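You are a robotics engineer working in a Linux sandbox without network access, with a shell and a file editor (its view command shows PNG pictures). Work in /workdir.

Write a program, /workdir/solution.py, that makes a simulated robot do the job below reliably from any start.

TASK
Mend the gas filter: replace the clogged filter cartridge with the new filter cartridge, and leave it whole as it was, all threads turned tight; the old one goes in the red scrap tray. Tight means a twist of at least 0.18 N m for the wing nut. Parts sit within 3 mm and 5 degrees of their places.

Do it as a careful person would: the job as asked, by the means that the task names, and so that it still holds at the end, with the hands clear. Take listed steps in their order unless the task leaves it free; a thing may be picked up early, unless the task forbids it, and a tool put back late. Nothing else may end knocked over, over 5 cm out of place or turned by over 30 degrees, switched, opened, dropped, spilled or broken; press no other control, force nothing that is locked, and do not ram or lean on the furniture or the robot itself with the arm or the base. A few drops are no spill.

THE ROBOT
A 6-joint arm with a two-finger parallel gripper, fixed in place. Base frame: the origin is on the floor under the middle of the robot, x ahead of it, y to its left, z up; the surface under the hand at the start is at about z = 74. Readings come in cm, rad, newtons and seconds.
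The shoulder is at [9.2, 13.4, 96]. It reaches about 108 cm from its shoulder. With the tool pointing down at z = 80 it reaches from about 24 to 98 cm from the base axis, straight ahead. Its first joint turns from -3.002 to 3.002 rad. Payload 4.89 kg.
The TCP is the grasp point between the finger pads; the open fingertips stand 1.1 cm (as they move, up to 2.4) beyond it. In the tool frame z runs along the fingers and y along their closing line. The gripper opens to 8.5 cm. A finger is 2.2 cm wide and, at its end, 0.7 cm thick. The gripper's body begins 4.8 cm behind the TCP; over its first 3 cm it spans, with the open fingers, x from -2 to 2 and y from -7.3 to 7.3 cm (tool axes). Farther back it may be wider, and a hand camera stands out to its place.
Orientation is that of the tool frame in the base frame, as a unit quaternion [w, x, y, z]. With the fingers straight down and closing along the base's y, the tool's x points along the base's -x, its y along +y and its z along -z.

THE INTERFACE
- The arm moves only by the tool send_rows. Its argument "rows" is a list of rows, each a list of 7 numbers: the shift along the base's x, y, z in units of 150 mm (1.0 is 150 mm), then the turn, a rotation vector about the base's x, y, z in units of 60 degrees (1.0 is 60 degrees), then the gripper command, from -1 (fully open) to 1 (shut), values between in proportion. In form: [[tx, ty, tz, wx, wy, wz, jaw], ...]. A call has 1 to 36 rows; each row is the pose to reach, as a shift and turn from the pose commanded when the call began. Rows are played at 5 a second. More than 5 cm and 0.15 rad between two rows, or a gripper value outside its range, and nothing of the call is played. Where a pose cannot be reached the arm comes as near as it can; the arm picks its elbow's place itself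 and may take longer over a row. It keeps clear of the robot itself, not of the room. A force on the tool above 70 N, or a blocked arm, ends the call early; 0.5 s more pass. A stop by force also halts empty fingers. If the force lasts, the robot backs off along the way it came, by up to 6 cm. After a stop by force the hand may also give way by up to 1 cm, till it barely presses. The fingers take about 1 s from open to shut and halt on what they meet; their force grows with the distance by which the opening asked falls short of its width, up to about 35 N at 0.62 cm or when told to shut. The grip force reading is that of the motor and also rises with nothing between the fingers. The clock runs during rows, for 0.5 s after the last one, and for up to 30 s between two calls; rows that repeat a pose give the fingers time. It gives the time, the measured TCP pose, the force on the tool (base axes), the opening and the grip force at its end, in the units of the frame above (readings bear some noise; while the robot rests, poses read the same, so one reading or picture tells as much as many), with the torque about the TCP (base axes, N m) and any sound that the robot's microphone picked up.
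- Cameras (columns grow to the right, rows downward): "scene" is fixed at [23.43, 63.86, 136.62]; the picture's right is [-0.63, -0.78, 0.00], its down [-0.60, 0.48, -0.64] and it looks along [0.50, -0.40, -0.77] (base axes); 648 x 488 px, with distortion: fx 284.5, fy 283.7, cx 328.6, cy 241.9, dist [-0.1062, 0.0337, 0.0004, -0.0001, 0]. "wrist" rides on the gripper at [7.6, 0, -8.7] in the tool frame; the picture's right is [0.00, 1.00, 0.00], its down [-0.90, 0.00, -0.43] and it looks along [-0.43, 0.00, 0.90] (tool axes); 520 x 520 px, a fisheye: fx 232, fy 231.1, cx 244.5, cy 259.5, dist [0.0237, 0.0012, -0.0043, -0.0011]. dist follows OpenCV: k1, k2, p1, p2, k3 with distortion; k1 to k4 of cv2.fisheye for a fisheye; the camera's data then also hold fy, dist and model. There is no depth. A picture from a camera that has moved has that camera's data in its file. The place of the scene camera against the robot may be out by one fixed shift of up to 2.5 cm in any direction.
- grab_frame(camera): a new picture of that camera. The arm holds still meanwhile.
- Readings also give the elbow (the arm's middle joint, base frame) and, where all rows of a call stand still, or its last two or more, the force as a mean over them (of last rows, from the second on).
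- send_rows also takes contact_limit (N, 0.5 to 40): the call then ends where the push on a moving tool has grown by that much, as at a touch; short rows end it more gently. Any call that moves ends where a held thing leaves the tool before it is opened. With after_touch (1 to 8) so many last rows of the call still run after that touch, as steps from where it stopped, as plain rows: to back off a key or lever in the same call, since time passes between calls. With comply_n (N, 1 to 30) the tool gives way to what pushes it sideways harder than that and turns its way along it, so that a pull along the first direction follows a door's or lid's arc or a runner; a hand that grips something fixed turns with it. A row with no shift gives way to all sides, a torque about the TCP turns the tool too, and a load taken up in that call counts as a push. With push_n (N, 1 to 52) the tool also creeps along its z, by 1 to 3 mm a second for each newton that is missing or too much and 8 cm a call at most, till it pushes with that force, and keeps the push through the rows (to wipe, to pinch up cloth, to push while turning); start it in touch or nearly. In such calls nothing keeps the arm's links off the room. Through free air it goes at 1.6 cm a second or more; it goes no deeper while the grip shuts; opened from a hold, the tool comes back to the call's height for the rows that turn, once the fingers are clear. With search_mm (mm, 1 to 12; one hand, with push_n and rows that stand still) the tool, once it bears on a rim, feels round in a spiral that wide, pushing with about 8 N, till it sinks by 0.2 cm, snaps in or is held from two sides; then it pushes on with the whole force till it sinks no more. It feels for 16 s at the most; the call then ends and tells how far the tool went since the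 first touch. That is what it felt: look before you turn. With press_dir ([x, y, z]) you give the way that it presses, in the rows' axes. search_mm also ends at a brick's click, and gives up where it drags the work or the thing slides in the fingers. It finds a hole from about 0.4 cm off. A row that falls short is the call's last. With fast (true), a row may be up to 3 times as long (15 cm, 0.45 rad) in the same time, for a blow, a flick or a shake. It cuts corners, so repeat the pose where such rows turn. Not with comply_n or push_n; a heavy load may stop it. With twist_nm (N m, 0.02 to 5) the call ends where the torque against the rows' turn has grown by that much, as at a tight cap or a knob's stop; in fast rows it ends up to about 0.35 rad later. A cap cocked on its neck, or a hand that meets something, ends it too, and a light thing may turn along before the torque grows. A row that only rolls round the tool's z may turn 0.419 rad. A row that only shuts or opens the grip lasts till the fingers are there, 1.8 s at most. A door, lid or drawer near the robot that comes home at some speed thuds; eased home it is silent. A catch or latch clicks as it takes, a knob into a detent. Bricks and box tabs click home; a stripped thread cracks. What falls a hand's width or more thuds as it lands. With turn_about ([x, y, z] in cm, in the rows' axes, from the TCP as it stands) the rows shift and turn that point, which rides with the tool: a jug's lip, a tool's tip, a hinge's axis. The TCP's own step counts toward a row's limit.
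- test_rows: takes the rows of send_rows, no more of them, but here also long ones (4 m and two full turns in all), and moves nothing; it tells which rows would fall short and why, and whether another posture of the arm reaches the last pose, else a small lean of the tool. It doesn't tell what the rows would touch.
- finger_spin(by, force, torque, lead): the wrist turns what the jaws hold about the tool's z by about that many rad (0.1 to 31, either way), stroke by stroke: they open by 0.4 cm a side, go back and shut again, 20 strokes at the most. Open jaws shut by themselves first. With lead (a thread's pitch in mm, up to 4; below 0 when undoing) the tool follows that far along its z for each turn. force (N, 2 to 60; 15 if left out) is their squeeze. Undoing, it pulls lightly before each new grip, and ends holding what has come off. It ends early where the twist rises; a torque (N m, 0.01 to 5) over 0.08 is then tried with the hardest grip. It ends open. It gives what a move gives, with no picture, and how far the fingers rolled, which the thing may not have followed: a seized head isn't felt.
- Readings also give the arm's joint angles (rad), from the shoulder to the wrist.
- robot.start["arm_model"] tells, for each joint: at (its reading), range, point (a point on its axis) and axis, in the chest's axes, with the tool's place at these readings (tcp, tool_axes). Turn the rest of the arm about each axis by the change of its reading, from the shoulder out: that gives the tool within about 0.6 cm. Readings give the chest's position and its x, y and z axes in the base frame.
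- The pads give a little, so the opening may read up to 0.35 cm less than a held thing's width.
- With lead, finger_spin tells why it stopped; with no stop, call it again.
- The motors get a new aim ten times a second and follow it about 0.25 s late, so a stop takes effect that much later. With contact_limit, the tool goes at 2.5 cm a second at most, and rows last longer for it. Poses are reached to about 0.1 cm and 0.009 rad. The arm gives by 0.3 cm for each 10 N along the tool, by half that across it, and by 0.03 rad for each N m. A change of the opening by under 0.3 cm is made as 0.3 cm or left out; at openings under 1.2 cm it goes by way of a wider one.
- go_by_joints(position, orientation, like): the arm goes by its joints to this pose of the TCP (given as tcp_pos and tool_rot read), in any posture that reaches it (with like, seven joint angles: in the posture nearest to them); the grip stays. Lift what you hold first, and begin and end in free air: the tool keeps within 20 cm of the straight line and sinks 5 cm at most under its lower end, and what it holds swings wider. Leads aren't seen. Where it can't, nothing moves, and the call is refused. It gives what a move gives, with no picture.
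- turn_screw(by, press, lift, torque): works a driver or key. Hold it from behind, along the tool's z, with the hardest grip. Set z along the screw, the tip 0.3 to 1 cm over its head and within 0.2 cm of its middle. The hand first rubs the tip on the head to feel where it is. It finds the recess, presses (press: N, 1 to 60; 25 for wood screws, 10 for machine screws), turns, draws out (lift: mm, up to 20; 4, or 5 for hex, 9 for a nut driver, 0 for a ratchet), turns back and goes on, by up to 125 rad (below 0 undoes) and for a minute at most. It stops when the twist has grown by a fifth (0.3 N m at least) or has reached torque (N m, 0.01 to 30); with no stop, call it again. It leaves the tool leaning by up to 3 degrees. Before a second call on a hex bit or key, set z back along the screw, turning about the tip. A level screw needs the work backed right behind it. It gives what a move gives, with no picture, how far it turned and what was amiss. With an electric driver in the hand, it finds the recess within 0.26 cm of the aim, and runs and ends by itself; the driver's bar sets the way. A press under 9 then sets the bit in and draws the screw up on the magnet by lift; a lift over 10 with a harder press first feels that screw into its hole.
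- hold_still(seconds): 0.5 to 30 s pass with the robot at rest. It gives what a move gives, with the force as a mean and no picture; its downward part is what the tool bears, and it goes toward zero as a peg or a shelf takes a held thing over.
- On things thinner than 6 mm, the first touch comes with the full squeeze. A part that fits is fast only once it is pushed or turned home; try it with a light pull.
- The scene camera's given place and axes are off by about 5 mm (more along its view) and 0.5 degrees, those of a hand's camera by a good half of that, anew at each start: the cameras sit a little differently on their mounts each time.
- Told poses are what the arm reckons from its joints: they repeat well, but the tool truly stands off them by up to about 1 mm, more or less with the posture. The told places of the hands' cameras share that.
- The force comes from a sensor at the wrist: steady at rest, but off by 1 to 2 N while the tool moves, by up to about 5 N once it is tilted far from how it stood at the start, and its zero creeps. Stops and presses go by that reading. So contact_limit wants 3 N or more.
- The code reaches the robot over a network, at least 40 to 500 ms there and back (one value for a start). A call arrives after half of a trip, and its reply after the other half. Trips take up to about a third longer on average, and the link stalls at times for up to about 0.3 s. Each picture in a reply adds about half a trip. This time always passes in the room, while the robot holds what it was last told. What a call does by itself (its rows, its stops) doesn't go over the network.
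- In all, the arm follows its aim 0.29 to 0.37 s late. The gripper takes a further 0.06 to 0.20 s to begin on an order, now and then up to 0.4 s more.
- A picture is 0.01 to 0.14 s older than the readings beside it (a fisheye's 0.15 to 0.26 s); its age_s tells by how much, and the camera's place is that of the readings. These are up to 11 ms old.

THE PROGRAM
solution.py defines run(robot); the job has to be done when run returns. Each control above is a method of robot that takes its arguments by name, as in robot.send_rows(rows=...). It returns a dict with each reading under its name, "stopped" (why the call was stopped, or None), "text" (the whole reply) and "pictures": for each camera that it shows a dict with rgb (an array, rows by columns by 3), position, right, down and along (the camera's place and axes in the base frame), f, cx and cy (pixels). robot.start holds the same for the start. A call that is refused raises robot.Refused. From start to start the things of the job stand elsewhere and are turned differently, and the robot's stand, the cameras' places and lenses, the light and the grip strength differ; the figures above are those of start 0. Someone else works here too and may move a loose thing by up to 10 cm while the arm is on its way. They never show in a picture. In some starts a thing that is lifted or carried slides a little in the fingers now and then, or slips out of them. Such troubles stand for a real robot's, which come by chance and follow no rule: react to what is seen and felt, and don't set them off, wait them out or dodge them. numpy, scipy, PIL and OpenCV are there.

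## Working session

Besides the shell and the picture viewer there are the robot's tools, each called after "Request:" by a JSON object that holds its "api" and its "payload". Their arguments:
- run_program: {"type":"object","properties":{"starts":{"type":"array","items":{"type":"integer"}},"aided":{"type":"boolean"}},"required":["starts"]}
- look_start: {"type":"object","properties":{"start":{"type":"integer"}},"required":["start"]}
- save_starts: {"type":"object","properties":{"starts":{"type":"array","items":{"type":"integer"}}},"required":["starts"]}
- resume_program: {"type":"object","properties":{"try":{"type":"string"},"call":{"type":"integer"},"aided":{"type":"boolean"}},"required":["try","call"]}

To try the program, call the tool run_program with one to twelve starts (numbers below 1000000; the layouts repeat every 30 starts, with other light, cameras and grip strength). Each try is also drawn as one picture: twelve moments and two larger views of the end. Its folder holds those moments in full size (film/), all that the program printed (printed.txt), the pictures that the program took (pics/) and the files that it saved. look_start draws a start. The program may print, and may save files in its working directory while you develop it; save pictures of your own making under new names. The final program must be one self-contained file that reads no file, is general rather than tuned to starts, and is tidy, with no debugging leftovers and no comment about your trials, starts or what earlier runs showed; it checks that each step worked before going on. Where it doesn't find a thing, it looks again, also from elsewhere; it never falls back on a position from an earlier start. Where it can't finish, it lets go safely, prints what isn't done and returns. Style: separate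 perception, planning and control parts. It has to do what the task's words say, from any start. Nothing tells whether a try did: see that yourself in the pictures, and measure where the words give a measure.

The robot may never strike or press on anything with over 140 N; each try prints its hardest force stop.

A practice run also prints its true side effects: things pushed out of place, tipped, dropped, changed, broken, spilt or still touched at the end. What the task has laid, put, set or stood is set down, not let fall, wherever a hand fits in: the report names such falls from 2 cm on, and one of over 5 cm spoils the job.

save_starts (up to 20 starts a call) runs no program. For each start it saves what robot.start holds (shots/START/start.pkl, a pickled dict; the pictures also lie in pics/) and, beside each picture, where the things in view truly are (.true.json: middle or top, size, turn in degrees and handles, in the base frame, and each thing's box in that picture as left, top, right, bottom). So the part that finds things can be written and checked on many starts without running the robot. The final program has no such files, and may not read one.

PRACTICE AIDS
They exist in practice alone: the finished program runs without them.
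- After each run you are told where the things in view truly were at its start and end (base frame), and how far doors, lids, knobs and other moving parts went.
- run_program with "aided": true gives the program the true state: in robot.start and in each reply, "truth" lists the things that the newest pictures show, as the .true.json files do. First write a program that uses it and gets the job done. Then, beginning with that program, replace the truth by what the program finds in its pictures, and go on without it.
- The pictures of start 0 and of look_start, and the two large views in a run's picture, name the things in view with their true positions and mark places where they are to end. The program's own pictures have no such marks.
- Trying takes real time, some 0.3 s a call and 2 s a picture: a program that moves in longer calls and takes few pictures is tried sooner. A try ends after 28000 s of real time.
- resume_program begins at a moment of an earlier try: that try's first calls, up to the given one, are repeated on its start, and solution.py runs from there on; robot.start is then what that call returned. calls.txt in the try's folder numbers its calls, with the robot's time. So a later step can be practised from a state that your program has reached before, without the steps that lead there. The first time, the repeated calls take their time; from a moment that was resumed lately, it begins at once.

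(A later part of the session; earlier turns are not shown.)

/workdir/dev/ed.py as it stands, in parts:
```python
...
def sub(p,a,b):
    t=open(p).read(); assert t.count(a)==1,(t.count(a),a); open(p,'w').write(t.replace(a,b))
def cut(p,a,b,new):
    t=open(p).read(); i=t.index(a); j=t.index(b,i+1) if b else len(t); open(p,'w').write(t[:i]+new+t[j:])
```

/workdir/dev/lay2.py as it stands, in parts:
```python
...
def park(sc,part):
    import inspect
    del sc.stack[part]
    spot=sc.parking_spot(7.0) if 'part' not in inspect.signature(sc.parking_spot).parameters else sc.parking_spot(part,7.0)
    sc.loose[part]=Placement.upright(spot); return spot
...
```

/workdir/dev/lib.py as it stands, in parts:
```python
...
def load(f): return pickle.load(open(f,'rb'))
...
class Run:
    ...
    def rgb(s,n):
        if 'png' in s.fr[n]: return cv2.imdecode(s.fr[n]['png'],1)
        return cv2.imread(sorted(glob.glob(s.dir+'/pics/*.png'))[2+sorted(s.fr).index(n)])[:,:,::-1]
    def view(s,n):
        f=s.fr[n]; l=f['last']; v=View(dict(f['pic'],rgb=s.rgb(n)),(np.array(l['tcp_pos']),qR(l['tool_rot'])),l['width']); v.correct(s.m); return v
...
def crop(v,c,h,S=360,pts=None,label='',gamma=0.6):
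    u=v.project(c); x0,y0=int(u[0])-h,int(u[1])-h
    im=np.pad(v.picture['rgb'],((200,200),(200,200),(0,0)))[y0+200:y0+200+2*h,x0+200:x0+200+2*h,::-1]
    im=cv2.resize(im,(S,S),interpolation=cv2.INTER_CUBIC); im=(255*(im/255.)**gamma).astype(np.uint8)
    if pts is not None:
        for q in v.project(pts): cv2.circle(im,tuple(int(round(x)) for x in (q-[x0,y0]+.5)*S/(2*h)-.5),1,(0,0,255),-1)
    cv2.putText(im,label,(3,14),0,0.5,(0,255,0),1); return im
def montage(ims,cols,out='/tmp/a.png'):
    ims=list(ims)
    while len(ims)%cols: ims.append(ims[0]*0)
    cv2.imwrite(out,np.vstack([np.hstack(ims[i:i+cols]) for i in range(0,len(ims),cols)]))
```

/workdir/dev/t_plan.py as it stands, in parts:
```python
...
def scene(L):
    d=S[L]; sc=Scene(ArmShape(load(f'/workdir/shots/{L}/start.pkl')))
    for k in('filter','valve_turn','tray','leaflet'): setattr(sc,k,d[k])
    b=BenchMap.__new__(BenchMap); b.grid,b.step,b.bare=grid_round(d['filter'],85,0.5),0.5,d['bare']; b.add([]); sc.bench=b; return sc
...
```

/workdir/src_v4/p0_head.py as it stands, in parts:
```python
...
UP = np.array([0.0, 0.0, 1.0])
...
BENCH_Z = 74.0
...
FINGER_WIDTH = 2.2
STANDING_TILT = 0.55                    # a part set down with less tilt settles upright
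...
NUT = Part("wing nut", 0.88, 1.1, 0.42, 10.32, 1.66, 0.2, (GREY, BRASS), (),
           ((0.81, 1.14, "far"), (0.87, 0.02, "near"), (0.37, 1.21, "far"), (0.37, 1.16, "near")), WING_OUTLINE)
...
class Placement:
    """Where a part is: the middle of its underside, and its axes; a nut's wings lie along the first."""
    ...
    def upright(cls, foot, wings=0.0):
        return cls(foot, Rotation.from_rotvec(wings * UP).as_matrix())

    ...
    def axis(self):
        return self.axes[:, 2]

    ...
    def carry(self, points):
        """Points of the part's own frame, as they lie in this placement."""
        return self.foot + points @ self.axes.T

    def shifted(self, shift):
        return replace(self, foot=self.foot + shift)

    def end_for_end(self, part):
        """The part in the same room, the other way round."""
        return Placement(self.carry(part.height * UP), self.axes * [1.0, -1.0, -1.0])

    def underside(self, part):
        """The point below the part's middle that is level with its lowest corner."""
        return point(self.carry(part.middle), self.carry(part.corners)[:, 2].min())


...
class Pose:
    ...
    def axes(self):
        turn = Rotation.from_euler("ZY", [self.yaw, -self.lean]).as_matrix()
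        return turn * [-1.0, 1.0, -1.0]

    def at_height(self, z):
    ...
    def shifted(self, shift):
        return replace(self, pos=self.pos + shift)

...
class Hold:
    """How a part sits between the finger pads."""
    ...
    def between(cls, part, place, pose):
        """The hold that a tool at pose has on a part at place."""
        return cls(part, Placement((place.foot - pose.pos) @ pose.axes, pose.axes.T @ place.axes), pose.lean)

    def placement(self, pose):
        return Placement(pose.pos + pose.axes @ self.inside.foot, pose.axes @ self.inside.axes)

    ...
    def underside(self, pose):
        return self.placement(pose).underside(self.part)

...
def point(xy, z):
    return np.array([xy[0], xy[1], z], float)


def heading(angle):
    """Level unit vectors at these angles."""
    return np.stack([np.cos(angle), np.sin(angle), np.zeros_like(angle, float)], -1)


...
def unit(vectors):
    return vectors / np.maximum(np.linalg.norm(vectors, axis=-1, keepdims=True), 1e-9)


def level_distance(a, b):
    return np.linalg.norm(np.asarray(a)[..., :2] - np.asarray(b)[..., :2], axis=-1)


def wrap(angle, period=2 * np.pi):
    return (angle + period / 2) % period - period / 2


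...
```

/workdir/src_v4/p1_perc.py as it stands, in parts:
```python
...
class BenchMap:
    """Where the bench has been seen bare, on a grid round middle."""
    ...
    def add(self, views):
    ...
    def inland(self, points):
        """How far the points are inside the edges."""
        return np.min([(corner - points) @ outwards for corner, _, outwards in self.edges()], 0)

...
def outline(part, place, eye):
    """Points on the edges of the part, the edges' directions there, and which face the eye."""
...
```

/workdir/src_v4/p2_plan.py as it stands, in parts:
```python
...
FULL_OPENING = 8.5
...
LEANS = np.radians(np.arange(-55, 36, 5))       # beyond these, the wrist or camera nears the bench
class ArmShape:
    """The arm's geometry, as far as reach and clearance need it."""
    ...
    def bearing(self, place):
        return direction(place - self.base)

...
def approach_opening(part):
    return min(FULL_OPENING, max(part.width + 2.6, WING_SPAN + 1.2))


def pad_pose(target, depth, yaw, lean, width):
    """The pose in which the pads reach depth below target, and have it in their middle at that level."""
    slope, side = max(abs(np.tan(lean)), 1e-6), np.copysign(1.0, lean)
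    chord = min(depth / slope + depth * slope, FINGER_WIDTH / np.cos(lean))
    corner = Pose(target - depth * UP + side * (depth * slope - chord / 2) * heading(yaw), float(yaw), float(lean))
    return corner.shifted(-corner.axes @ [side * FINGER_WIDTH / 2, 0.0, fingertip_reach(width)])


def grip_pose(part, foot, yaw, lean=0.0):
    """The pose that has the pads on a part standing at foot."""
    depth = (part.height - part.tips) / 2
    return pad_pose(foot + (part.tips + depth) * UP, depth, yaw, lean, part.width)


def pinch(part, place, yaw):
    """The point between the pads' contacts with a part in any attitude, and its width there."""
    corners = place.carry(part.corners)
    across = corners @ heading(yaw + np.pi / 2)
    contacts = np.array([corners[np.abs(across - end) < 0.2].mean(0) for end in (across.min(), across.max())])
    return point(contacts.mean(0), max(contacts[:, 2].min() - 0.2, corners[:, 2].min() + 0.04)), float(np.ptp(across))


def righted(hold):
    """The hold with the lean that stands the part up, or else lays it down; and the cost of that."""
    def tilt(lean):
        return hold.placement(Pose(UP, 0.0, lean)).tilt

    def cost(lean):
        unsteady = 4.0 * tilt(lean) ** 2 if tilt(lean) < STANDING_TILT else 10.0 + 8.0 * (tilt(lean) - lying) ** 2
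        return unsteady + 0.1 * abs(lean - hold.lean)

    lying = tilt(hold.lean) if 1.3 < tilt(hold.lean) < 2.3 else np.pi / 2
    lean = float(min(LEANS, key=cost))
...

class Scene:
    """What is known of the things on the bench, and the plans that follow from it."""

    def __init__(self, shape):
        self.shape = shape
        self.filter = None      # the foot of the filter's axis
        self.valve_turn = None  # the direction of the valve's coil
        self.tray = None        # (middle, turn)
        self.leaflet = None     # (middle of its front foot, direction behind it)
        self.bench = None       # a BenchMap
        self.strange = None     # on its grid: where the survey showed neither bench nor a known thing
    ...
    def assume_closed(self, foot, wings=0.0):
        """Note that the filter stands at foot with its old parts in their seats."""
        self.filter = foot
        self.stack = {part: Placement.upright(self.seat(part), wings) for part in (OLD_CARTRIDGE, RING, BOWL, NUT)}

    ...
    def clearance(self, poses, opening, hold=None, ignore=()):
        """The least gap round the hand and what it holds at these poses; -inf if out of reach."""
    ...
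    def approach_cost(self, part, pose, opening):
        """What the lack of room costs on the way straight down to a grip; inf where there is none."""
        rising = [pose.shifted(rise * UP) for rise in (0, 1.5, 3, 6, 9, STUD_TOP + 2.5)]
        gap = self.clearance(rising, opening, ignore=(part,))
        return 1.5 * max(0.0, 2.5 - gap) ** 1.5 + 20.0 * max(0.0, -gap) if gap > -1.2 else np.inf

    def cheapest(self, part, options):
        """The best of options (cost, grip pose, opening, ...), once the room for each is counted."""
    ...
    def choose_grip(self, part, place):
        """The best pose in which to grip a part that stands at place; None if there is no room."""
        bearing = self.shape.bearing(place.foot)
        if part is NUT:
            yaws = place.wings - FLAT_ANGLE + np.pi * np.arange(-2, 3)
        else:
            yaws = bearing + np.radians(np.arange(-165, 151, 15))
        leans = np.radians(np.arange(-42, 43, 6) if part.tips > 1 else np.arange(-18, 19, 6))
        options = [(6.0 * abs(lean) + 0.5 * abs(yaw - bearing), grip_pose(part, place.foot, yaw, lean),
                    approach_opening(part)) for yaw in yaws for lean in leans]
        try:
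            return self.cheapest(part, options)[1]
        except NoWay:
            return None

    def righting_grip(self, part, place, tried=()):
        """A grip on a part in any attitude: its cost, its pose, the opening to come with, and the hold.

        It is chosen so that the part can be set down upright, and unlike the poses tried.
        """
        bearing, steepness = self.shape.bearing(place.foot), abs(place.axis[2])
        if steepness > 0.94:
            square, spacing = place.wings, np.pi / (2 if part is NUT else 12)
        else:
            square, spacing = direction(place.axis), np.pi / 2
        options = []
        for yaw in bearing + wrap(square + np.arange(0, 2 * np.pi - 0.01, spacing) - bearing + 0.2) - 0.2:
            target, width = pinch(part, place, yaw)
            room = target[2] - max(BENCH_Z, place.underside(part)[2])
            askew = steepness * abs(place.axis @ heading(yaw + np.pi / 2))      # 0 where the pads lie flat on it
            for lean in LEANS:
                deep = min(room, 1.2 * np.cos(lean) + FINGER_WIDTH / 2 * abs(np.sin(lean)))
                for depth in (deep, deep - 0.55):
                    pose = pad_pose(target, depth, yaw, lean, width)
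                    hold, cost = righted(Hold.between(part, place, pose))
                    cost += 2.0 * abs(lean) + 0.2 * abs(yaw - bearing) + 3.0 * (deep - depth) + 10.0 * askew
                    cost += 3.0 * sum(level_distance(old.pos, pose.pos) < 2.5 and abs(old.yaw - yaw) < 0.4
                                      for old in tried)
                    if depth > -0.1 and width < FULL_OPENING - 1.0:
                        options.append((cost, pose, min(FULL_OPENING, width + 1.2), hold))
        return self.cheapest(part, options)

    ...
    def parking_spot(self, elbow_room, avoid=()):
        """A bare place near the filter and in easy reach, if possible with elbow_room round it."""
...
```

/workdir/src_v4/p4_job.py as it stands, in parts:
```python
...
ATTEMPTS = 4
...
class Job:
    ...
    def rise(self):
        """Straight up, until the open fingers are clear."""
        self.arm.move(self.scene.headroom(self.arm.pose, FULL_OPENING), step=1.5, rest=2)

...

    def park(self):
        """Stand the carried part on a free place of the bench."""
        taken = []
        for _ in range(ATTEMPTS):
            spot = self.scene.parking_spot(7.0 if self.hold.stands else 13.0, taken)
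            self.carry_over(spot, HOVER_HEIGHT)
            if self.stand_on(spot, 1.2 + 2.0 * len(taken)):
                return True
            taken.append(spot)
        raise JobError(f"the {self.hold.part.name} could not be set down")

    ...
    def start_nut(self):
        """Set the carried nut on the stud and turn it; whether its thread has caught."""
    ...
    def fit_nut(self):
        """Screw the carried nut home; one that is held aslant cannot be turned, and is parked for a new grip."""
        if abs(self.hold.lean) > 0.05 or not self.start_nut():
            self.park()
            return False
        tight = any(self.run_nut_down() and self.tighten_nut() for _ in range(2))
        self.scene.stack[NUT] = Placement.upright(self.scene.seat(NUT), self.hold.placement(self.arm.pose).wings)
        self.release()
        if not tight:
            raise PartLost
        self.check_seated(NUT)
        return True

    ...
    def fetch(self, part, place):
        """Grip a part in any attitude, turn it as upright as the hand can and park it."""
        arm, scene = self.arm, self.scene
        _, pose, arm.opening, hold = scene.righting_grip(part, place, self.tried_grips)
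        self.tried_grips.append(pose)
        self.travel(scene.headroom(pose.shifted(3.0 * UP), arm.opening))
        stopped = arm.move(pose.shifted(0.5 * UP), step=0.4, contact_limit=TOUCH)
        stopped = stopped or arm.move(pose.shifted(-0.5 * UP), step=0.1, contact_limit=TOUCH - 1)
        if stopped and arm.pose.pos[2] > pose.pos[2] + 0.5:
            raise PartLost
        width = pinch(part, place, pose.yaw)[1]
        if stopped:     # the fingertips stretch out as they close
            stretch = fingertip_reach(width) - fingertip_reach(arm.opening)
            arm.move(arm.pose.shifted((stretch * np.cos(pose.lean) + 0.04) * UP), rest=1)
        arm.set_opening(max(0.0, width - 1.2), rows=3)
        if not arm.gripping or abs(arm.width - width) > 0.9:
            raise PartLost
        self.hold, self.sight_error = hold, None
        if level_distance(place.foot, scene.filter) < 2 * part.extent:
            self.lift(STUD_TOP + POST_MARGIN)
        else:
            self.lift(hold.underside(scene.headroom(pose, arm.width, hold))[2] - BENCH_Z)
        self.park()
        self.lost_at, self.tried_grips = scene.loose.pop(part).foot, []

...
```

View /tmp/a.png

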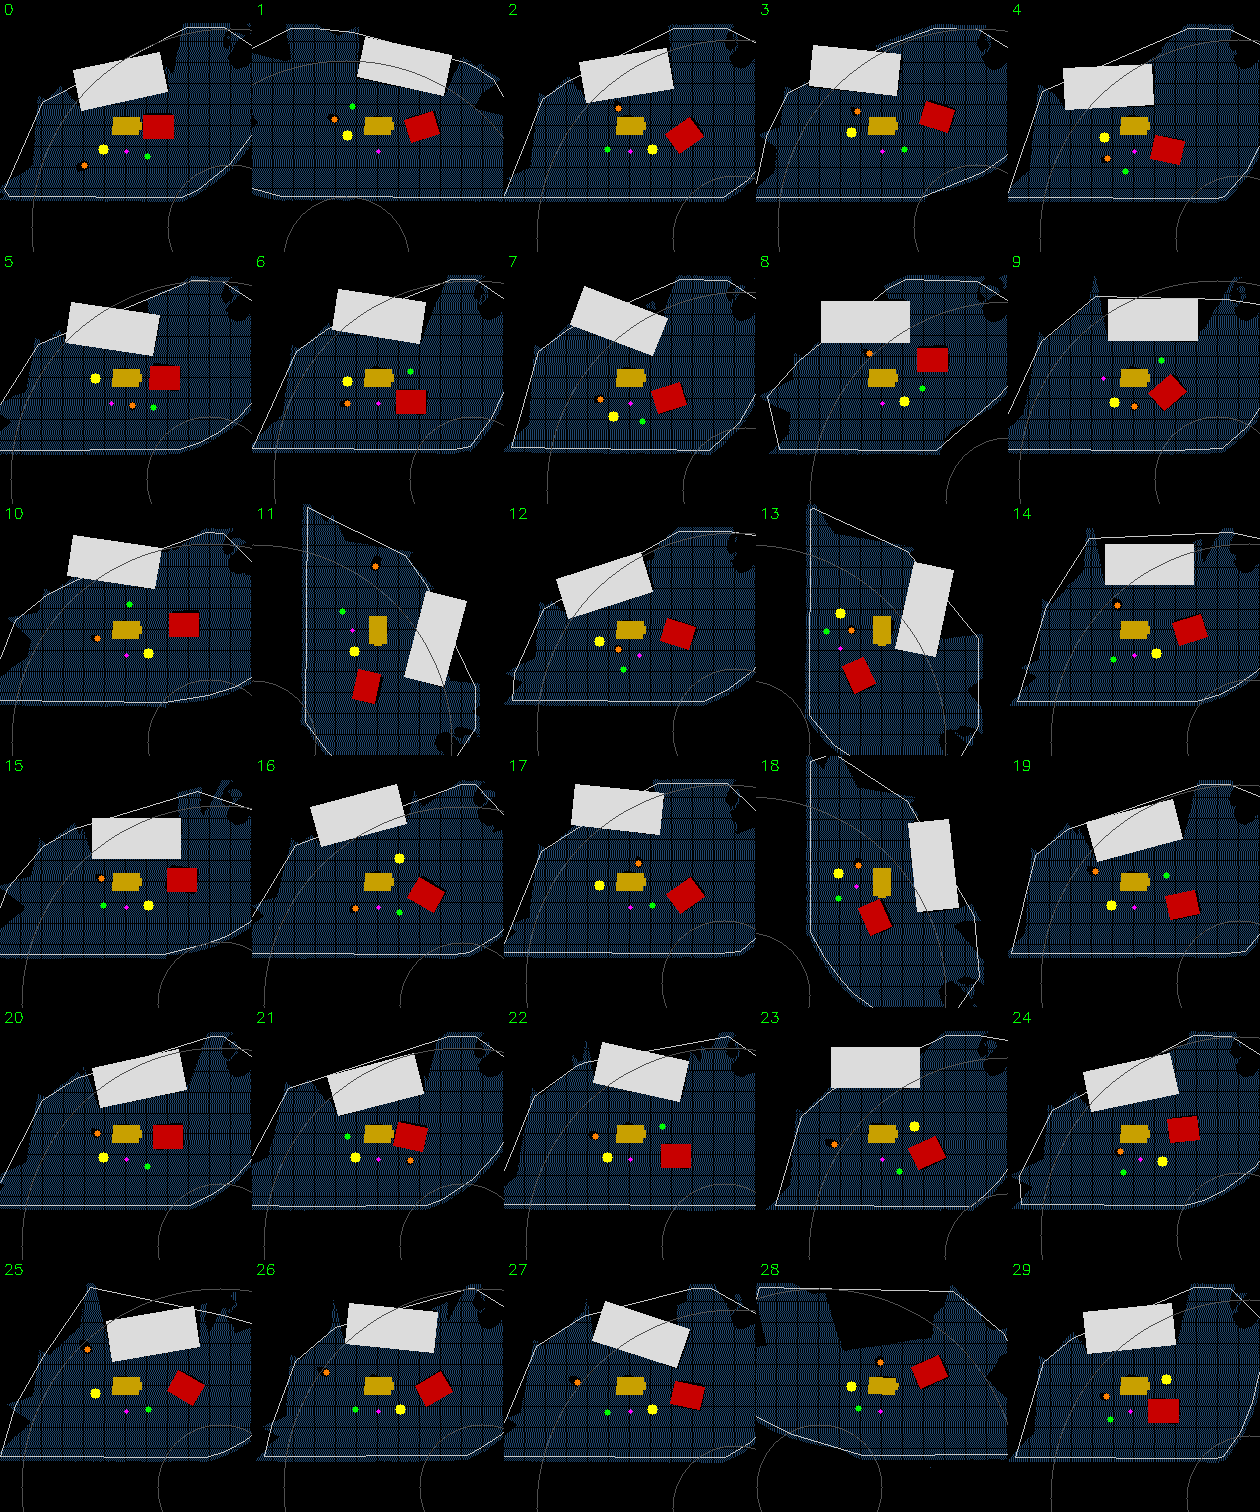

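```bash
cd /workdir; cat > dev/t26.py <<'E'
from lib import *
R=Run('043_start1022')
ims=[cv2.resize(R.rgb(n)[:,:,::-1],(420,420)) for n in (5,333,343,345,347,359)]
montage(ims,3)
E
dev/py dev/t26.py; sed -n '/^def find_leaflet/,/^def /p' src/p1_perc.py
```

```text
def find_leaflet(views, middle):
    """The middle of the leaflet's front foot and the direction behind it, or None."""
    grid, colours = colour_map(views, middle, 65, 1.0)
    bench = colours[..., BENCH].max(0)
    covered = (1 - bench) * (colours.sum(3).max(0) > 0.5)
    half = LEAFLET_SIZE[0] / 2
    score, place, angle = match_shape(
        grid, [(covered, lambda t, s: (t > 0) & (t < 4) & (np.abs(s) < half)),
               (bench, lambda t, s: (t < 0) & (t > -3) & (np.abs(s) < half)),
               (1 - covered, lambda t, s: (np.abs(t - 1) < 2) & (np.abs(s - half - 2.5) < 2)),
               (1 - covered, lambda t, s: (np.abs(t - 1) < 2) & (np.abs(s + half + 2.5) < 2))],
        np.radians(np.arange(0, 360, 3)))
    return (place, angle) if score > 0.4 else None


class BenchMap:
    """Where the bench has been seen bare, on a grid round middle."""

    def __init__(self, middle, views, step=0.5):
        self.grid, self.step = grid_round(middle, 85, step), step
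        self.bare = np.zeros(self.grid.shape[:2], np.uint8)
        self.room = None        # how far bare bench extends round each point
        self.outline = None     # the corners of the known bench, anticlockwise
        self.add(views)

    def add(self, views):
        for view in views:
            self.bare |= view.colours_at(self.grid)[..., BENCH] > 0.5
        padded = np.pad(cv2.medianBlur(self.bare, 3), 1)
        self.room = self.step * cv2.distanceTransform(padded, cv2.DIST_L2, 5)[1:-1, 1:-1]
        _, labels, stats, _ = cv2.connectedComponentsWithStats((self.room > 2.0).astype(np.uint8))
        cells = self.grid[labels == 1 + stats[1:, cv2.CC_STAT_AREA].argmax()][:, :2].astype(np.float32)
        corners = cv2.approxPolyDP(cv2.convexHull(cells), 0.7, True)[:, 0]
        self.outline = np.array([point(corner, BENCH_Z) for corner in corners])

    def edges(self):
        """For each edge of the known bench: a point on it, and unit vectors along it and outwards."""
        along = unit(np.roll(self.outline, -1, 0) - self.outline)
        outwards = np.cross(along, UP)
        return zip(self.outline + 2.0 * outwards, along, outwards)

    def inland(self, points):
        """How far the points are inside the edges."""
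        return np.min([(corner - points) @ outwards for corner, _, outwards in self.edges()], 0)

    def within_walls(self, points, base):
        """How far the points are from where walls may stand: just past the edges that face away from base."""
        return np.min([(corner - points) @ outwards + 3.0 for corner, _, outwards in self.edges()
                       if (corner - base) @ outwards > 0], 0)

    def surroundings(self):
        """Flat pieces that cover what shows beyond the edges."""
        return [np.array([corner + a * along + b * outwards for a, b in product((-60, 200), (-0.5, 60))])
                for corner, along, outwards in self.edges()]


def wing_angle(views, foot, ground):
```

View /tmp/a.png

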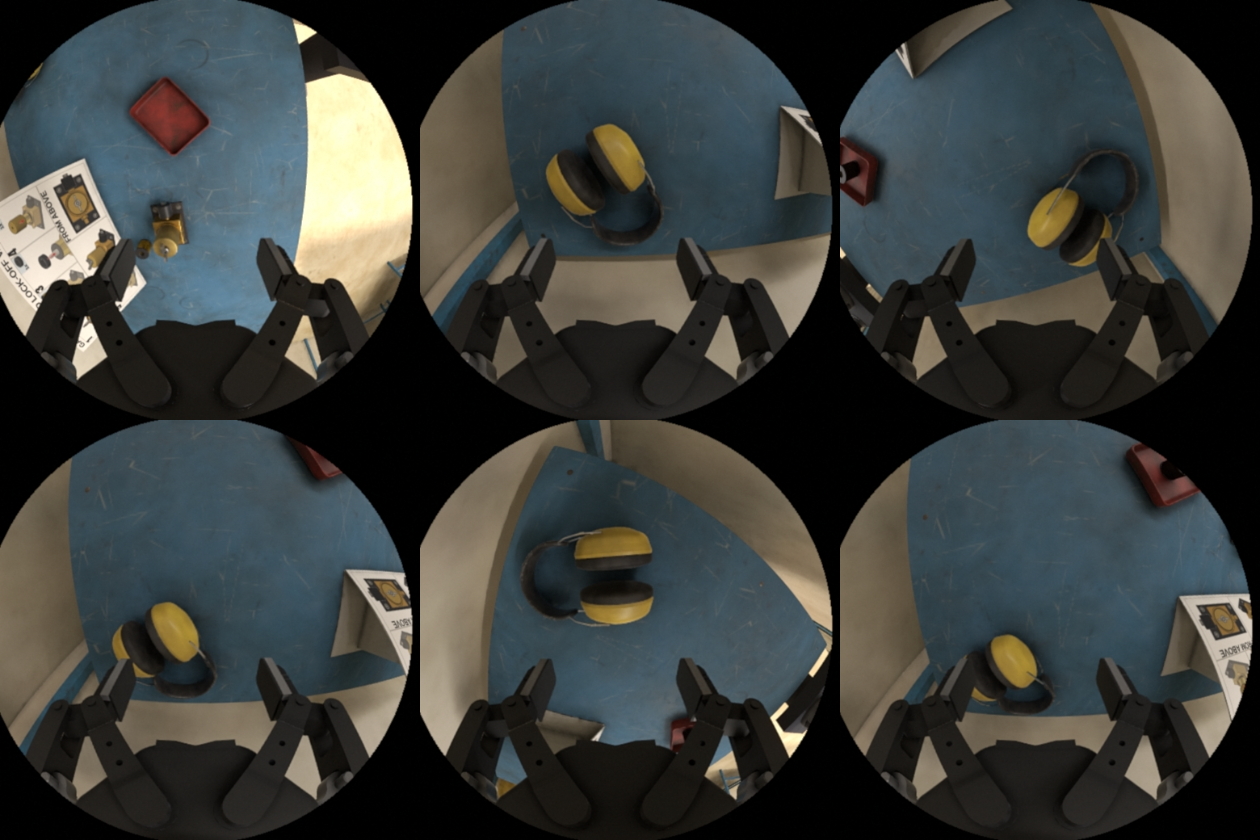

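```bash
cd /workdir; cat dev/ed.py; cat dev/t25.py; n=$(grep "transfer nut" runs/041_start15/log.txt | tail -1 | awk '{print $1}'); grep -E "> fetch|PIC .*nut|STOP|PIC .*bowl" runs/041_start15/log.txt | awk -v n=$n '$1>=n' | sed 's/  */ /g; s/STOP stopped in/S/' | cut -c1-135 | head -70
```

```text
H,V,P,C,J=['/workdir/src/'+x for x in ('p0_head.py','p1_perc.py','p2_plan.py','p3_ctrl.py','p4_job.py')]
def sub(p,a,b):
    t=open(p).read(); assert t.count(a)==1,(t.count(a),a); open(p,'w').write(t.replace(a,b))
def cut(p,a,b,new):
    t=open(p).read(); i=t.index(a); j=t.index(b,i+1) if b else len(t); open(p,'w').write(t[:i]+new+t[j:])
from lib import *
sc=Scene(ArmShape(load('/workdir/shots/7/start.pkl'))); sc.assume_closed(point([59.4,55.02],74)); del sc.stack[NUT]; sc.valve_turn=-np.pi/2
ax=np.sin(0.6)*heading(np.radians(-75))+np.cos(0.6)*UP; x=heading(np.radians(22)); x=unit(x-(x@ax)*ax)
pl=Placement(np.array([54.57,59.6,74.5]),np.stack([x,np.cross(ax,x),ax],1)); tried=[]
for i in range(4):
    c,p,o,h=sc.righting_grip(NUT,pl,tried); tried.append(p); print(round(c,1),p.pos.round(1),np.degrees([p.yaw,p.lean,h.lean]).round(),round(o,1),h.stands,sc.approach_cost(NUT,p,o))
 114 218.2 PIC bowl[64.5, 45.0, 81.4] y-90 t0 nut[64.4, 45.0, 87.8] y90 t0
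 120 227.2 PIC nut[59.4, 45.3, 74.9] y107 t90
 136 263.3 > fetch nut Pl([58.48 44.83 74.86] w108 t79 h22)
 139 275.6 . 27 contact [58.78, 46.84, 84.43] y98 F [-2.9, -0.9, -3.7] T 0.36 w 3.68 g 0.0 S row 11: the force on the tool changed by a
 144 283.1 PIC bowl[64.5, 45.0, 81.4] y-99 t0
 160 318.9 > fetch nut Pl([58.40 44.91 74.91] w106 t81 h19)
 163 335.4 . 27 contact [59.69, 45.34, 80.38] y199 F [-1.3, 0.5, 1.8] T 0.02 w 5.48 g 0.0 S row 20: the force on the tool changed by as
 184 377.9 > fetch nut Pl([58.58 44.62 74.89] w116 t79 h29)
 187 392.6 . 27 contact [58.66, 46.75, 80.6] y108 F [-3.1, -0.5, -2.7] T 0.32 w 3.6 g 0.1 S row 21: the force on the tool changed by as
 192 400.4 PIC bowl[64.5, 45.0, 82.5] y-108 t11
 208 436.2 > fetch nut Pl([58.47 44.80 74.86] w108 t77 h23)
 211 450.1 . 27 contact [58.66, 47.02, 80.61] y100 F [-2.8, -1.0, -2.9] T 0.33 w 3.72 g 0.0 S row 19: the force on the tool changed by 
 216 458.0 PIC bowl[64.6, 45.0, 82.5] y-108 t13
 232 493.8 > fetch nut Pl([58.48 44.80 74.85] w108 t74 h24)
 234 503.4 . 17 contact [58.73, 44.94, 77.65] y24 F [-0.5, -0.4, 1.0] T 0.02 w 5.52 g 0.1 S row 17: the force on the tool changed by as
 239 513.0 PIC bowl[64.6, 45.0, 82.5] y-108 t11
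 255 548.4 > fetch nut Pl([58.46 44.79 74.86] w111 t80 h24)
 257 557.7 . 27 contact [58.63, 46.89, 80.61] y101 F [-3.2, -1.1, -2.2] T 0.35 w 3.64 g 0.0 S row 21: the force on the tool changed by 
 262 565.6 PIC bowl[64.7, 44.9, 82.5] y-108 t14
 278 601.4 > fetch nut Pl([58.45 44.83 74.86] w107 t78 h21)
 280 611.1 . 27 contact [59.71, 45.29, 80.79] y21 F [-2.0, 0.3, 1.5] T 0.0 w 5.44 g 0.1 S row 19: the force on the tool changed by as m
 301 655.2 > fetch nut Pl([58.54 44.75 74.85] w111 t79 h24)
 303 665.5 . 19 contact [59.05, 45.02, 80.47] y24 F [-0.5, 0.3, 1.8] T 0.0 w 5.64 g 0.1 S row 13: the force on the tool changed by as m
 324 709.3 > fetch nut Pl([58.43 44.95 74.85] w102 t77 h17)
 326 717.8 . 27 contact [59.75, 45.3, 80.34] y197 F [-1.3, 0.7, 2.4] T 0.0 w 5.52 g 0.0 S row 20: the force on the tool changed by as m
 347 760.4 > fetch nut Pl([58.61 44.63 74.93] w116 t78 h31)
 349 768.8 . 27 contact [58.76, 46.46, 80.7] y-61 F [-3.2, -1.0, -1.0] T 0.23 w 3.68 g 0.1 S row 20: the force on the tool changed by a
 354 775.9 PIC bowl[65.6, 44.0, 83.7] y-118 t35 clogged[64.4, 45.0, 80.6] y-86 t0
 370 811.7 > fetch nut Pl([58.34 45.20 74.85] w97 t77 h11)
 372 820.7 . 22 contact [58.82, 45.32, 79.37] y201 F [-4.0, 1.2, -0.1] T -0.15 w 5.52 g 0.2 S row 19: the force on the tool changed by 
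 381 839.3 > fetch nut Pl([66.10 41.91 84.32] w14)
 385 852.5 . 10 contact [66.34, 41.3, 86.7] y105 F [1.1, 1.1, 3.6] T 0.13 w 5.64 g 0.4 S row 8: the force on the tool changed by as muc
 392 863.0 PIC bowl[64.9, 44.8, 82.3] y-115 t19
 408 899.8 > fetch nut Pl([58.35 45.34 74.84] w93 t76 h6)
 411 916.1 . 24 contact [59.62, 45.48, 80.15] y186 F [-1.8, 0.5, 1.6] T -0.02 w 5.64 g 0.1 S row 18: the force on the tool changed by a
 432 959.3 > fetch nut Pl([58.46 44.75 74.86] w109 t78 h23)
 435 973.5 . 27 contact [58.59, 47.19, 80.6] y100 F [-3.8, -0.5, -2.6] T 0.35 w 3.76 g 0.0 S row 21: the force on the tool changed by a
 440 981.6 PIC bowl[64.9, 44.8, 82.3] y-116 t20
 456 1017.5 > fetch nut Pl([58.44 44.81 74.86] w108 t80 h21)
 458 1027.5 . 27 contact [59.52, 45.21, 80.31] y21 F [-1.7, 0.7, 0.9] T -0.01 w 5.52 g 0.0 S row 20: the force on the tool changed by a
 479 1071.6 > fetch nut Pl([58.41 44.83 74.86] w107 t78 h21)
 481 1080.6 . 27 contact [58.64, 47.1, 80.63] y97 F [-3.0, -0.6, -2.5] T 0.3 w 3.64 g 0.0 S row 19: the force on the tool changed by as
 486 1088.6 PIC bowl[64.8, 44.6, 82.3] y-124 t19
 502 1124.5 > fetch nut Pl([58.44 44.95 74.85] w106 t76 h19)
 504 1134.7 . 27 contact [59.53, 45.35, 80.3] y20 F [-2.6, 0.8, 1.6] T -0.04 w 5.52 g 0.0 S row 20: the force on the tool changed by as
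 525 1179.0 > fetch nut Pl([58.57 44.59 74.85] w116 t79 h28)
 527 1188.4 . 27 contact [58.71, 46.62, 80.61] y107 F [-3.8, -0.7, -2.9] T 0.39 w 3.68 g 0.0 S row 21: the force on the tool changed by
 532 1196.4 PIC ring[64.5, 45.0, 83.3] y-92 t0 bowl[64.9, 44.6, 82.3] y-126 t19
 548 1232.2 > fetch nut Pl([58.44 44.83 74.87] w109 t81 h21)
 550 1242.2 . 27 contact [59.62, 45.29, 80.35] y22 F [-1.6, 0.1, 0.9] T 0.03 w 5.52 g 0.1 S row 20: the force on the tool changed by as
 571 1286.6 > fetch nut Pl([58.34 45.34 74.84] w94 t76 h7)
 573 1294.3 . 24 contact [59.67, 45.53, 80.19] y187 F [-2.0, 0.3, 1.7] T 0.01 w 5.64 g 0.4 S row 18: the force on the tool changed by a
 594 1337.0 > fetch nut Pl([58.46 44.83 74.86] w109 t78 h23)
 597 1351.3 . 27 contact [58.57, 47.21, 80.61] y100 F [-4.0, -0.6, -2.4] T 0.38 w 3.64 g 0.0 S row 21: the force on the tool changed by
 602 1359.5 PIC ring[64.5, 45.0, 83.3] y-95 t1 bowl[64.9, 44.7, 82.3] y-122 t20
 618 1395.4 > fetch nut Pl([58.51 44.70 74.86] w113 t80 h26)
 621 1409.7 . 27 contact [58.64, 46.83, 80.62] y103 F [-3.6, -0.8, -2.3] T 0.39 w 3.6 g 0.1 S row 21: the force on the tool changed by 
 626 1417.7 PIC ring[64.5, 45.0, 83.3] y-97 t0 bowl[64.8, 44.5, 82.3] y-130 t19
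 642 1453.7 > fetch nut Pl([58.34 45.25 74.85] w96 t77 h9)
 645 1470.1 . 22 contact [58.78, 45.32, 79.15] y200 F [-4.8, 0.9, -0.7] T -0.14 w 5.6 g 0.1 S row 19: the force on the tool changed by 
 666 1514.0 > fetch nut Pl([58.47 44.82 74.85] w107 t75 h22)
 668 1523.7 . 17 contact [58.84, 44.95, 77.91] y22 F [-1.6, 0.0, 0.4] T 0.04 w 5.52 g 0.1 S row 17: the force on the tool changed by as
 673 1532.6 PIC bowl[64.7, 44.5, 82.3] y-130 t19
 689 1568.1 > fetch nut Pl([58.37 45.46 74.85] w89 t79 h1)
 691 1574.6 . 17 contact [59.47, 45.48, 79.9] y183 F [-2.4, 0.1, 0.1] T 0.04 w 5.64 g 0.6 S row 11: the force on the tool changed by as
 712 1617.8 > fetch nut Pl([58.37 45.32 74.85] w94 t77 h7)
 714 1627.0 . 24 contact [59.46, 45.36, 80.08] y7 F [-2.7, 0.2, 0.2] T 0.0 w 5.64 g 0.3 S row 18: the force on the tool changed by as m
 735 1670.9 > fetch nut Pl([58.52 44.75 74.86] w111 t84 h23)
 737 1681.9 . 17 contact [58.79, 44.91, 78.05] y23 F [-0.8, 0.2, 0.2] T 0.01 w 5.64 g 0.0 S row 17: the force on the tool changed by as
 758 1726.7 > fetch nut Pl([58.56 44.72 74.86] w112 t77 h26)
```

```bash
cd /workdir; cat > dev/t27.py <<'E'
from lib import *
R=Run('043_start1022')
ns=sorted(R.fr); b=BenchMap(R.filter,[R.view(n) for n in ns[:4] if R.fr[n]['cam']=='wrist'])
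for n in ns:
    if 226<n<348: b.add([R.view(n)])
    if n in (329,335,347): print(n,np.round(b.outline[:,:2]).tolist(),[round(float(b.inland(point(p,74))),1) for p in ((73.65,-21.3),(95.9,-22.2),(84.3,-21.25))])
E
dev/py dev/t27.py; sed -n '/^def likely_spots/,/^def hole/p' src/p1_perc.py
```

```text
329 [[98.0, -22.0], [106.0, -17.0], [107.0, 20.0], [105.0, 91.0], [82.0, 109.0], [63.0, 118.0], [45.0, 119.0], [31.0, 118.0], [26.0, 111.0], [24.0, 19.0], [26.0, -17.0]] [1.5, 2.1, 2.3]
335 [[103.0, -25.0], [107.0, -17.0], [105.0, 91.0], [82.0, 109.0], [63.0, 118.0], [45.0, 119.0], [31.0, 118.0], [26.0, 111.0], [24.0, 19.0], [26.0, -17.0]] [2.8, 4.0, 3.9]
347 [[112.0, -33.0], [105.0, 91.0], [82.0, 109.0], [63.0, 118.0], [45.0, 119.0], [31.0, 118.0], [26.0, 111.0], [24.0, 19.0], [26.0, -17.0]] [6.7, 9.8, 8.7]
def likely_spots(views, part, middle, reach, known, brass_top=None, count=3):
    """The places near middle where something unknown of about the part's size shows, best first."""
    tops = [TopView(view, middle + 0.8 * part.radius * UP, reach, 0.2, known, brass_top) for view in views]
    inner, near, far = (sum(top.within(radius) for top in tops)
                        for radius in (0.9 * part.radius, 1.25 * part.extent, 1.25 * part.extent + 1.5))
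    around = far - near
    score = inner[0] / (inner[1] + part.radius ** 2) * (1 - around[0] / (around[1] + 0.5)) ** 3
    grid, spots = tops[0].grid, []
    score *= 1 - 0.3 * level_distance(grid, middle) / reach
    while len(spots) < count and score.max() > 0.2:
        spots.append(point(grid[np.unravel_index(score.argmax(), score.shape)], middle[2]))
        score *= level_distance(grid, spots[-1]) > 2 * part.extent
    return spots


def climb(score, values, steps, halvings):
    """Search along one value at a time for the highest score; gives the score and the values."""
    best = score(values)
    for moves in (np.diag(steps)[np.nonzero(steps)] / 2 ** k for k in range(halvings + 1)):
        improved = True
        while improved:
            improved = False
            for move in (*moves, *-moves):
                trial = score(values + move)
                if trial > best + 1e-4:
                    best, values, improved = trial, values + move, True
    return best, values


def fit_silhouette(views, part, spot, known, brass_top=None):
    """The placement near spot that best explains the silhouettes, and how well: 0 to 1."""
    tops = [TopView(view, spot + part.radius * UP, 3 + 2 * part.extent, part.extent / 32, known, brass_top)
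            for view in views]

    def placement(start, values):
        """start turned by values[3:], with its underside at spot + values[:3]."""
        place = Placement(spot, (Rotation.from_rotvec(values[3:]) * start).as_matrix())
        return place.shifted(spot + point(values, abs(values[2])) - place.underside(part))

    def fit(start, values, steps, halvings):
        def score(values):
            place = placement(start, values)
            gain = np.mean([top.gain([place.carry(piece) for piece in part.pieces]) for top in tops])
            return gain / part.extent ** 2 - 0.03 * abs(values[2])

        return *climb(score, values, np.array(steps), halvings), start

    def match(place):
        shown = missed = area = 0.0
        for top in tops:
            inside = top.silhouette([place.carry(piece) for piece in part.pieces])
            beside = top.grown(inside, 1.2) - inside
            shown += (np.maximum(top.evidence, 0) * inside).sum()
            missed += (np.maximum(-top.evidence, 0) * inside + np.maximum(top.evidence, 0) * beside).sum()
            area += inside.sum()
        return float(shown / max(shown + missed, 0.4 * area, 1.0))

    turns = np.radians(np.arange(0, 360 if part is NUT else 180, 30))
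    best = []
    for tilt, tries, freedom in ((0.0, turns[:6 if part is NUT else 1], 0.0), (np.pi / 2, turns, 1.0)):
        rough = [fit(Rotation.from_euler("ZX", [turn, tilt]), np.zeros(6), [0.8, 0.8, 0, 0, 0, 0.2], 1)
                 for turn in tries]
        rough.sort(key=lambda result: -result[0])
        steps = [0.3, 0.3, 0.3 * freedom, 0.2 * freedom, 0.2 * freedom, 0.2]
        _, values, start = max((fit(start, values, steps, 3) for _, values, start in rough[:3]),
                               key=lambda result: result[0])
        place = placement(start, values)
        best.append((place, match(place)))
    standing, fallen = best
    return standing if standing[1] > fallen[1] - 0.04 else fallen
```

```bash
cd /workdir; cat > dev/t28.py <<'E'
from lib import *
R=Run('041_start15')
f=R.fr[136]; print(f['filter'],[l for l in R.log if 'find_valve_turn' in l])
ims=[crop(R.view(n),np.array([60.5,45,76.]),70,400,label=str(n)) for n in (132,134,136,156,158,160)]
montage(ims,3)
sc=Scene(ArmShape(load('/workdir/shots/15/start.pkl'))); sc.assume_closed(f['filter']); del sc.stack[NUT]; sc.valve_turn=-np.pi/2
ax=np.sin(np.radians(79))*heading(np.radians(22))+np.cos(np.radians(79))*UP; x=heading(np.radians(108)); x=unit(x-(x@ax)*ax)
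pl=Placement(np.array([58.48,44.83,74.86]),np.stack([x,np.cross(ax,x),ax],1))
for yaw in np.radians([22,0,-22,112,90,202,180,-68,-90]):
    t,w=pinch(NUT,pl,yaw); row=[]
    for lean in np.radians([-50,-35,-20,0,20,35]):
        room=t[2]-74; deep=min(room,1.2*np.cos(lean)+1.1*abs(np.sin(lean)))
        p=pad_pose(t,deep,yaw,lean,w)
        g=[sc.clearance([p.shifted(r*UP+s*heading(yaw)) for r in (0,1.5,3,6,9,13.7)],w+1.2) for s in (-0.6,0,0.6)]
        row.append('/'.join('%.1f'%v for v in g))
    print(round(np.degrees(yaw)),t.round(1),round(w,1),row)
E
dev/py dev/t28.py
```

```text
[64.45153246 45.01271268 74.        ] ['  19  33.3   = find_valve_turn (V9,V11,V13,V15,V17,V19) -> 4.71 0.1s']
22 [60.  45.4 75. ] 4.4 ['-inf/-inf/-inf', '-3.9/-3.6/-3.2', '-2.7/-2.7/-2.9', '-1.3/-1.7/-2.0', '-0.5/-1.0/-1.6', '-0.6/-1.1/-1.7']
0 [59.9 45.4 74.9] 4.2 ['-3.9/-3.3/-inf', '-4.4/-4.5/-4.1', '-3.4/-3.6/-3.6', '-1.1/-1.6/-2.0', '0.3/0.2/-0.4', '0.6/0.1/-0.5']
-22 [59.6 45.6 74.9] 3.6 ['-3.5/-3.0/-2.6', '-3.9/-3.9/-3.9', '-2.9/-3.2/-3.3', '-0.8/-1.3/-1.7', '0.1/-0.4/-1.0', '-0.1/-0.6/-1.0']
112 [59.4 45.2 75. ] 2.4 ['-2.1/-1.6/-1.1', '-2.3/-2.0/-1.4', '-2.4/-2.2/-1.9', '-3.5/-2.9/-2.4', '-3.7/-4.2/-4.2', '-2.8/-2.7/-3.2']
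90 [59.6 44.7 74.9] 3.0 ['-3.0/-3.0/-2.6', '-2.8/-2.6/-2.6', '-3.3/-2.7/-2.4', '-4.1/-4.1/-4.1', '-2.4/-2.4/-2.7', '-2.3/-2.6/-2.6']
202 [60.  45.4 75. ] 4.4 ['-inf/-inf/-inf', '-inf/-inf/-inf', '-inf/-inf/-inf', '-inf/-inf/-inf', '-inf/-inf/-inf', '-inf/-inf/-inf']
180 [59.9 45.4 74.9] 4.2 ['-0.6/0.0/0.6', '-0.5/0.1/0.6', '-0.4/0.2/0.3', '-2.0/-1.6/-1.3', '-3.6/-3.6/-3.4', '-4.1/-4.5/-4.4']
-68 [59.4 45.2 75. ] 2.4 ['-3.1/-3.1/-3.1', '-3.2/-2.7/-2.8', '-4.2/-4.2/-3.7', '-2.4/-2.9/-3.5', '-1.9/-2.2/-2.4', '-1.4/-2.0/-2.3']
-90 [59.6 44.7 74.9] 3.0 ['-3.0/-2.4/-1.8', '-2.6/-2.6/-2.3', '-2.7/-2.4/-2.4', '-4.1/-4.1/-4.1', '-2.4/-2.7/-3.3', '-2.6/-2.6/-2.8']
```

View /tmp/a.png

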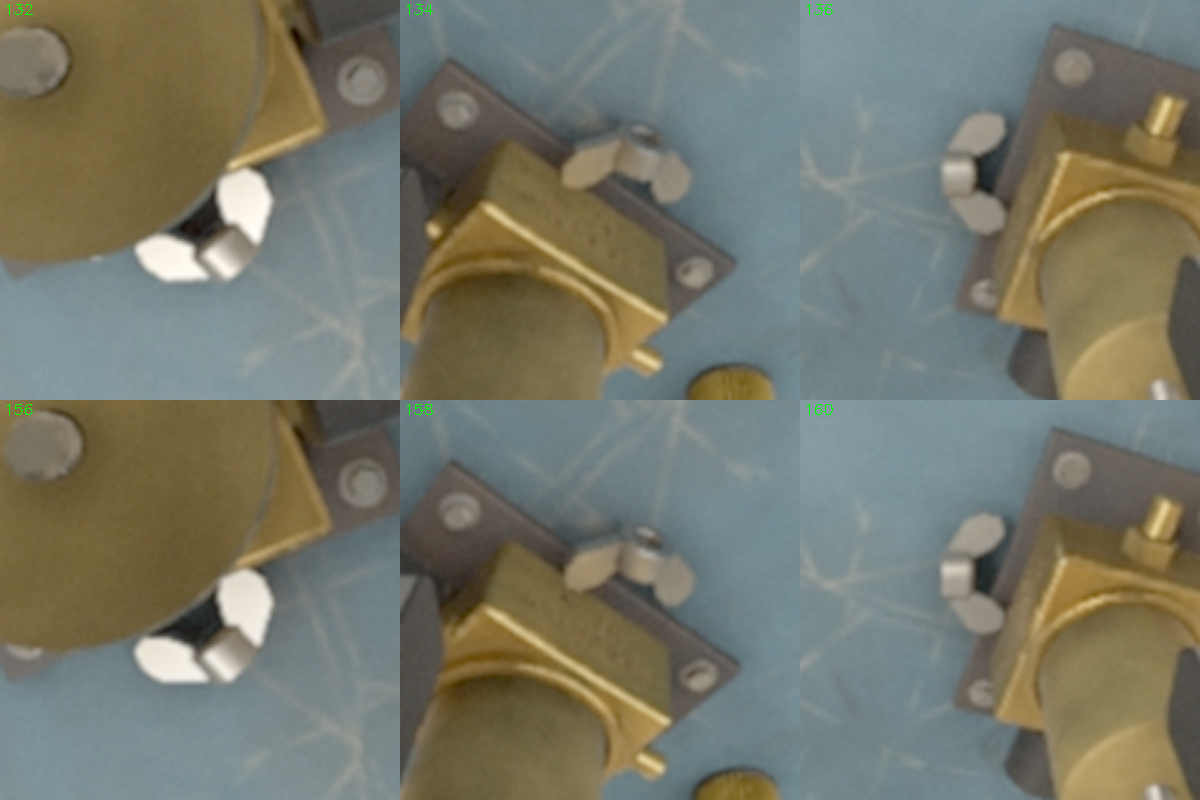

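```bash
cd /workdir; cat > /tmp/e.py <<'E'
from ed import *
sub(H,'''        turn = Rotation.from_euler("ZY", [self.yaw, -self.lean]).as_matrix()
        return turn * [-1.0, 1.0, -1.0]
''','''        (x, level), (y, rising) = np.cos([self.yaw, self.lean]), np.sin([self.yaw, self.lean])
        return np.array([[-x * level, -y, x * rising], [-y * level, x, y * rising], [-rising, 0.0, -level]])
''')
sub(H,'''    def end_for_end(self, part):''','''    def turned(self, angle, pivot):
        turn = Placement.upright(pivot, angle)
        return Placement(turn.carry(self.foot - pivot), turn.axes @ self.axes)

    def end_for_end(self, part):''')
cut(P,'''    def tilt(lean):
        return hold.placement''','''

class Scene:''','''    def tilt(lean):
        return np.arccos(np.clip(-np.sin(lean) * hold.inside.axis[0] - np.cos(lean) * hold.inside.axis[2], -1, 1))

    tilts, lying = tilt(LEANS), tilt(hold.lean) if 1.3 < tilt(hold.lean) < 2.3 else np.pi / 2
    costs = np.where(tilts < STANDING_TILT, 4.0 * tilts ** 2, 10.0 + 8.0 * (tilts - lying) ** 2)
    costs += 0.1 * np.abs(LEANS - hold.lean)
    return replace(hold, lean=float(LEANS[costs.argmin()])), float(costs.min())
''')
sub(P,'''        options = [(6.0 * abs(lean) + 0.5 * abs(yaw - bearing), grip_pose(part, place.foot, yaw, lean),
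                    approach_opening(part)) for yaw in yaws for lean in leans]
''','''        leaning = 6.0 * np.abs(leans) + 8.0 * (leans != 0) * (part is NUT)     # a nut held aslant cannot be turned
        options = [(cost + 0.5 * abs(yaw - bearing), grip_pose(part, place.foot, yaw, lean), approach_opening(part))
                   for yaw in yaws for lean, cost in zip(leans, leaning)]
''')
cut(P,'''        options = []
        for yaw in bearing + wrap(square''','''        return self.cheapest(part, options)

    def carrying_yaw''','''        options = []
        for yaw in bearing + wrap(square + np.radians(np.arange(0, 360, 15)) - bearing + 0.2) - 0.2:
            skew = wrap(yaw - square, spacing)      # the closing pads turn the part by this much
            cost = 0.2 * abs(yaw - bearing) + 10.0 * abs(skew)
            for extra, pose, opening, hold in grips_along(part, place, yaw, skew) if abs(skew) < 0.6 else ():
                repeats = sum(abs(old.yaw - yaw) < 0.2 and level_distance(old.pos, pose.pos) < 2.5 for old in tried)
                options.append((cost + extra + 4.0 * repeats, pose, opening, hold))
''')
sub(P,'''

class Scene:''','''

def grips_along(part, place, yaw, skew):
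    """The grips that face along yaw on a part in any attitude: cost, pose, opening to come with, and hold."""
    target, span = pinch(part, place, yaw)
    held = place.turned(skew, target)
    width = pinch(part, held, yaw)[1]
    room = target[2] - max(BENCH_Z, place.underside(part)[2])
    askew = abs(held.axis[2] * (held.axis @ heading(yaw + np.pi / 2)))      # 0 where the pads lie flat on it
    for lean, shallower in product(LEANS, (0.0, 0.55)):
        depth = min(room, 1.2 * np.cos(lean) + FINGER_WIDTH / 2 * abs(np.sin(lean))) - shallower
        if depth > -0.1 and span < FULL_OPENING - 1.0:
            centred = pad_pose(target, depth, yaw, lean, width)
            for offset in (0.0, -0.7, 0.7):
                pose = centred.shifted(offset * heading(yaw))
                hold, cost = righted(Hold.between(part, held, pose))
                cost += 2.0 * abs(lean) + 3.0 * (shallower + abs(offset)) + 10.0 * askew
                yield cost, pose, min(FULL_OPENING, span + 1.2), hold


class Scene:''')
sub(P,'''        bearing, steepness = self.shape.bearing(place.foot), abs(place.axis[2])
        if steepness > 0.94:''','''        bearing = self.shape.bearing(place.foot)
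        if abs(place.axis[2]) > 0.94:''')
sub(J,'''        if stopped and arm.pose.pos[2] > pose.pos[2] + 0.5:
            raise PartLost
        width = pinch(part, place, pose.yaw)[1]
''','''        if stopped and arm.pose.pos[2] > pose.pos[2] + 0.5:
            self.rise()
            raise PartLost
        width = pinch(part, hold.placement(pose), pose.yaw)[1]
''')
sub(J,'''    def park(self):
        """Stand the carried part on a free place of the bench."""
        taken = []
        for _ in range(ATTEMPTS):
            spot = self.scene.parking_spot(7.0 if self.hold.stands else 13.0, taken)
''','''    def park(self, roomy=False):
        """Stand the carried part on a free place of the bench."""
        taken = []
        for _ in range(ATTEMPTS):
            spot = self.scene.parking_spot(13.0 if roomy or not self.hold.stands else 7.0, taken)
''')
sub(J,'''not self.start_nut():
            self.park()
''','''not self.start_nut():
            self.park(roomy=True)
''')
E
PYTHONPATH=dev python /tmp/e.py; sed -n '/def righting_grip/,/def carrying_yaw/p' src/p2_plan.py
cat >> dev/t28.py <<'E'
tried=[]
for i in range(4):
    t0=time.time(); c,p,o,h=sc.righting_grip(NUT,pl,tried); tried.append(p); print(round(c,1),p.pos.round(1),np.degrees([p.yaw,p.lean,h.lean]).round(),round(o,1),h.stands,round(sc.approach_cost(NUT,p,o),1),round(time.time()-t0,1))
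E
dev/py dev/t28.py | tail -4; dev/py dev/t25.py
```

```text
    def righting_grip(self, part, place, tried=()):
        """A grip on a part in any attitude: its cost, its pose, the opening to come with, and the hold.

        It is chosen so that the part can be set down upright, and unlike the poses tried.
        """
        bearing = self.shape.bearing(place.foot)
        if abs(place.axis[2]) > 0.94:
            square, spacing = place.wings, np.pi / (2 if part is NUT else 12)
        else:
            square, spacing = direction(place.axis), np.pi / 2
        options = []
        for yaw in bearing + wrap(square + np.radians(np.arange(0, 360, 15)) - bearing + 0.2) - 0.2:
            skew = wrap(yaw - square, spacing)      # the closing pads turn the part by this much
            cost = 0.2 * abs(yaw - bearing) + 10.0 * abs(skew)
            for extra, pose, opening, hold in grips_along(part, place, yaw, skew) if abs(skew) < 0.6 else ():
                repeats = sum(abs(old.yaw - yaw) < 0.2 and level_distance(old.pos, pose.pos) < 2.5 for old in tried)
                options.append((cost + extra + 4.0 * repeats, pose, opening, hold))
        return self.cheapest(part, options)

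    def carrying_yaw(self, hold, foot, height, near):
20.4 [58.6 45.3 76.4] [ 7. 30. 30.] 5.5 False 4.5 1.8
20.8 [58.6 45.3 76.4] [187. -30. -30.] 5.5 False 4.5 1.8
23.3 [58.6 45.6 76.4] [-8. 30. 30.] 5.3 False 4.7 2.1
23.5 [58.6 45.6 76.4] [172. -30. -30.] 5.3 False 4.7 2.0
7.8 [54.8 58.8 77.1] [105.  -5. -40.] 5.6 True 5.7242404826096
8.1 [54.8 58.8 77.1] [-75.   5.  35.] 5.6 True 5.7242404826096
10.0 [54.5 59.2 77.1] [120. -20. -55.] 5.6 True 4.71417977151334
10.1 [54.7 58.8 77.2] [-60.   5.  35.] 5.6 True 5.209259172431149
```

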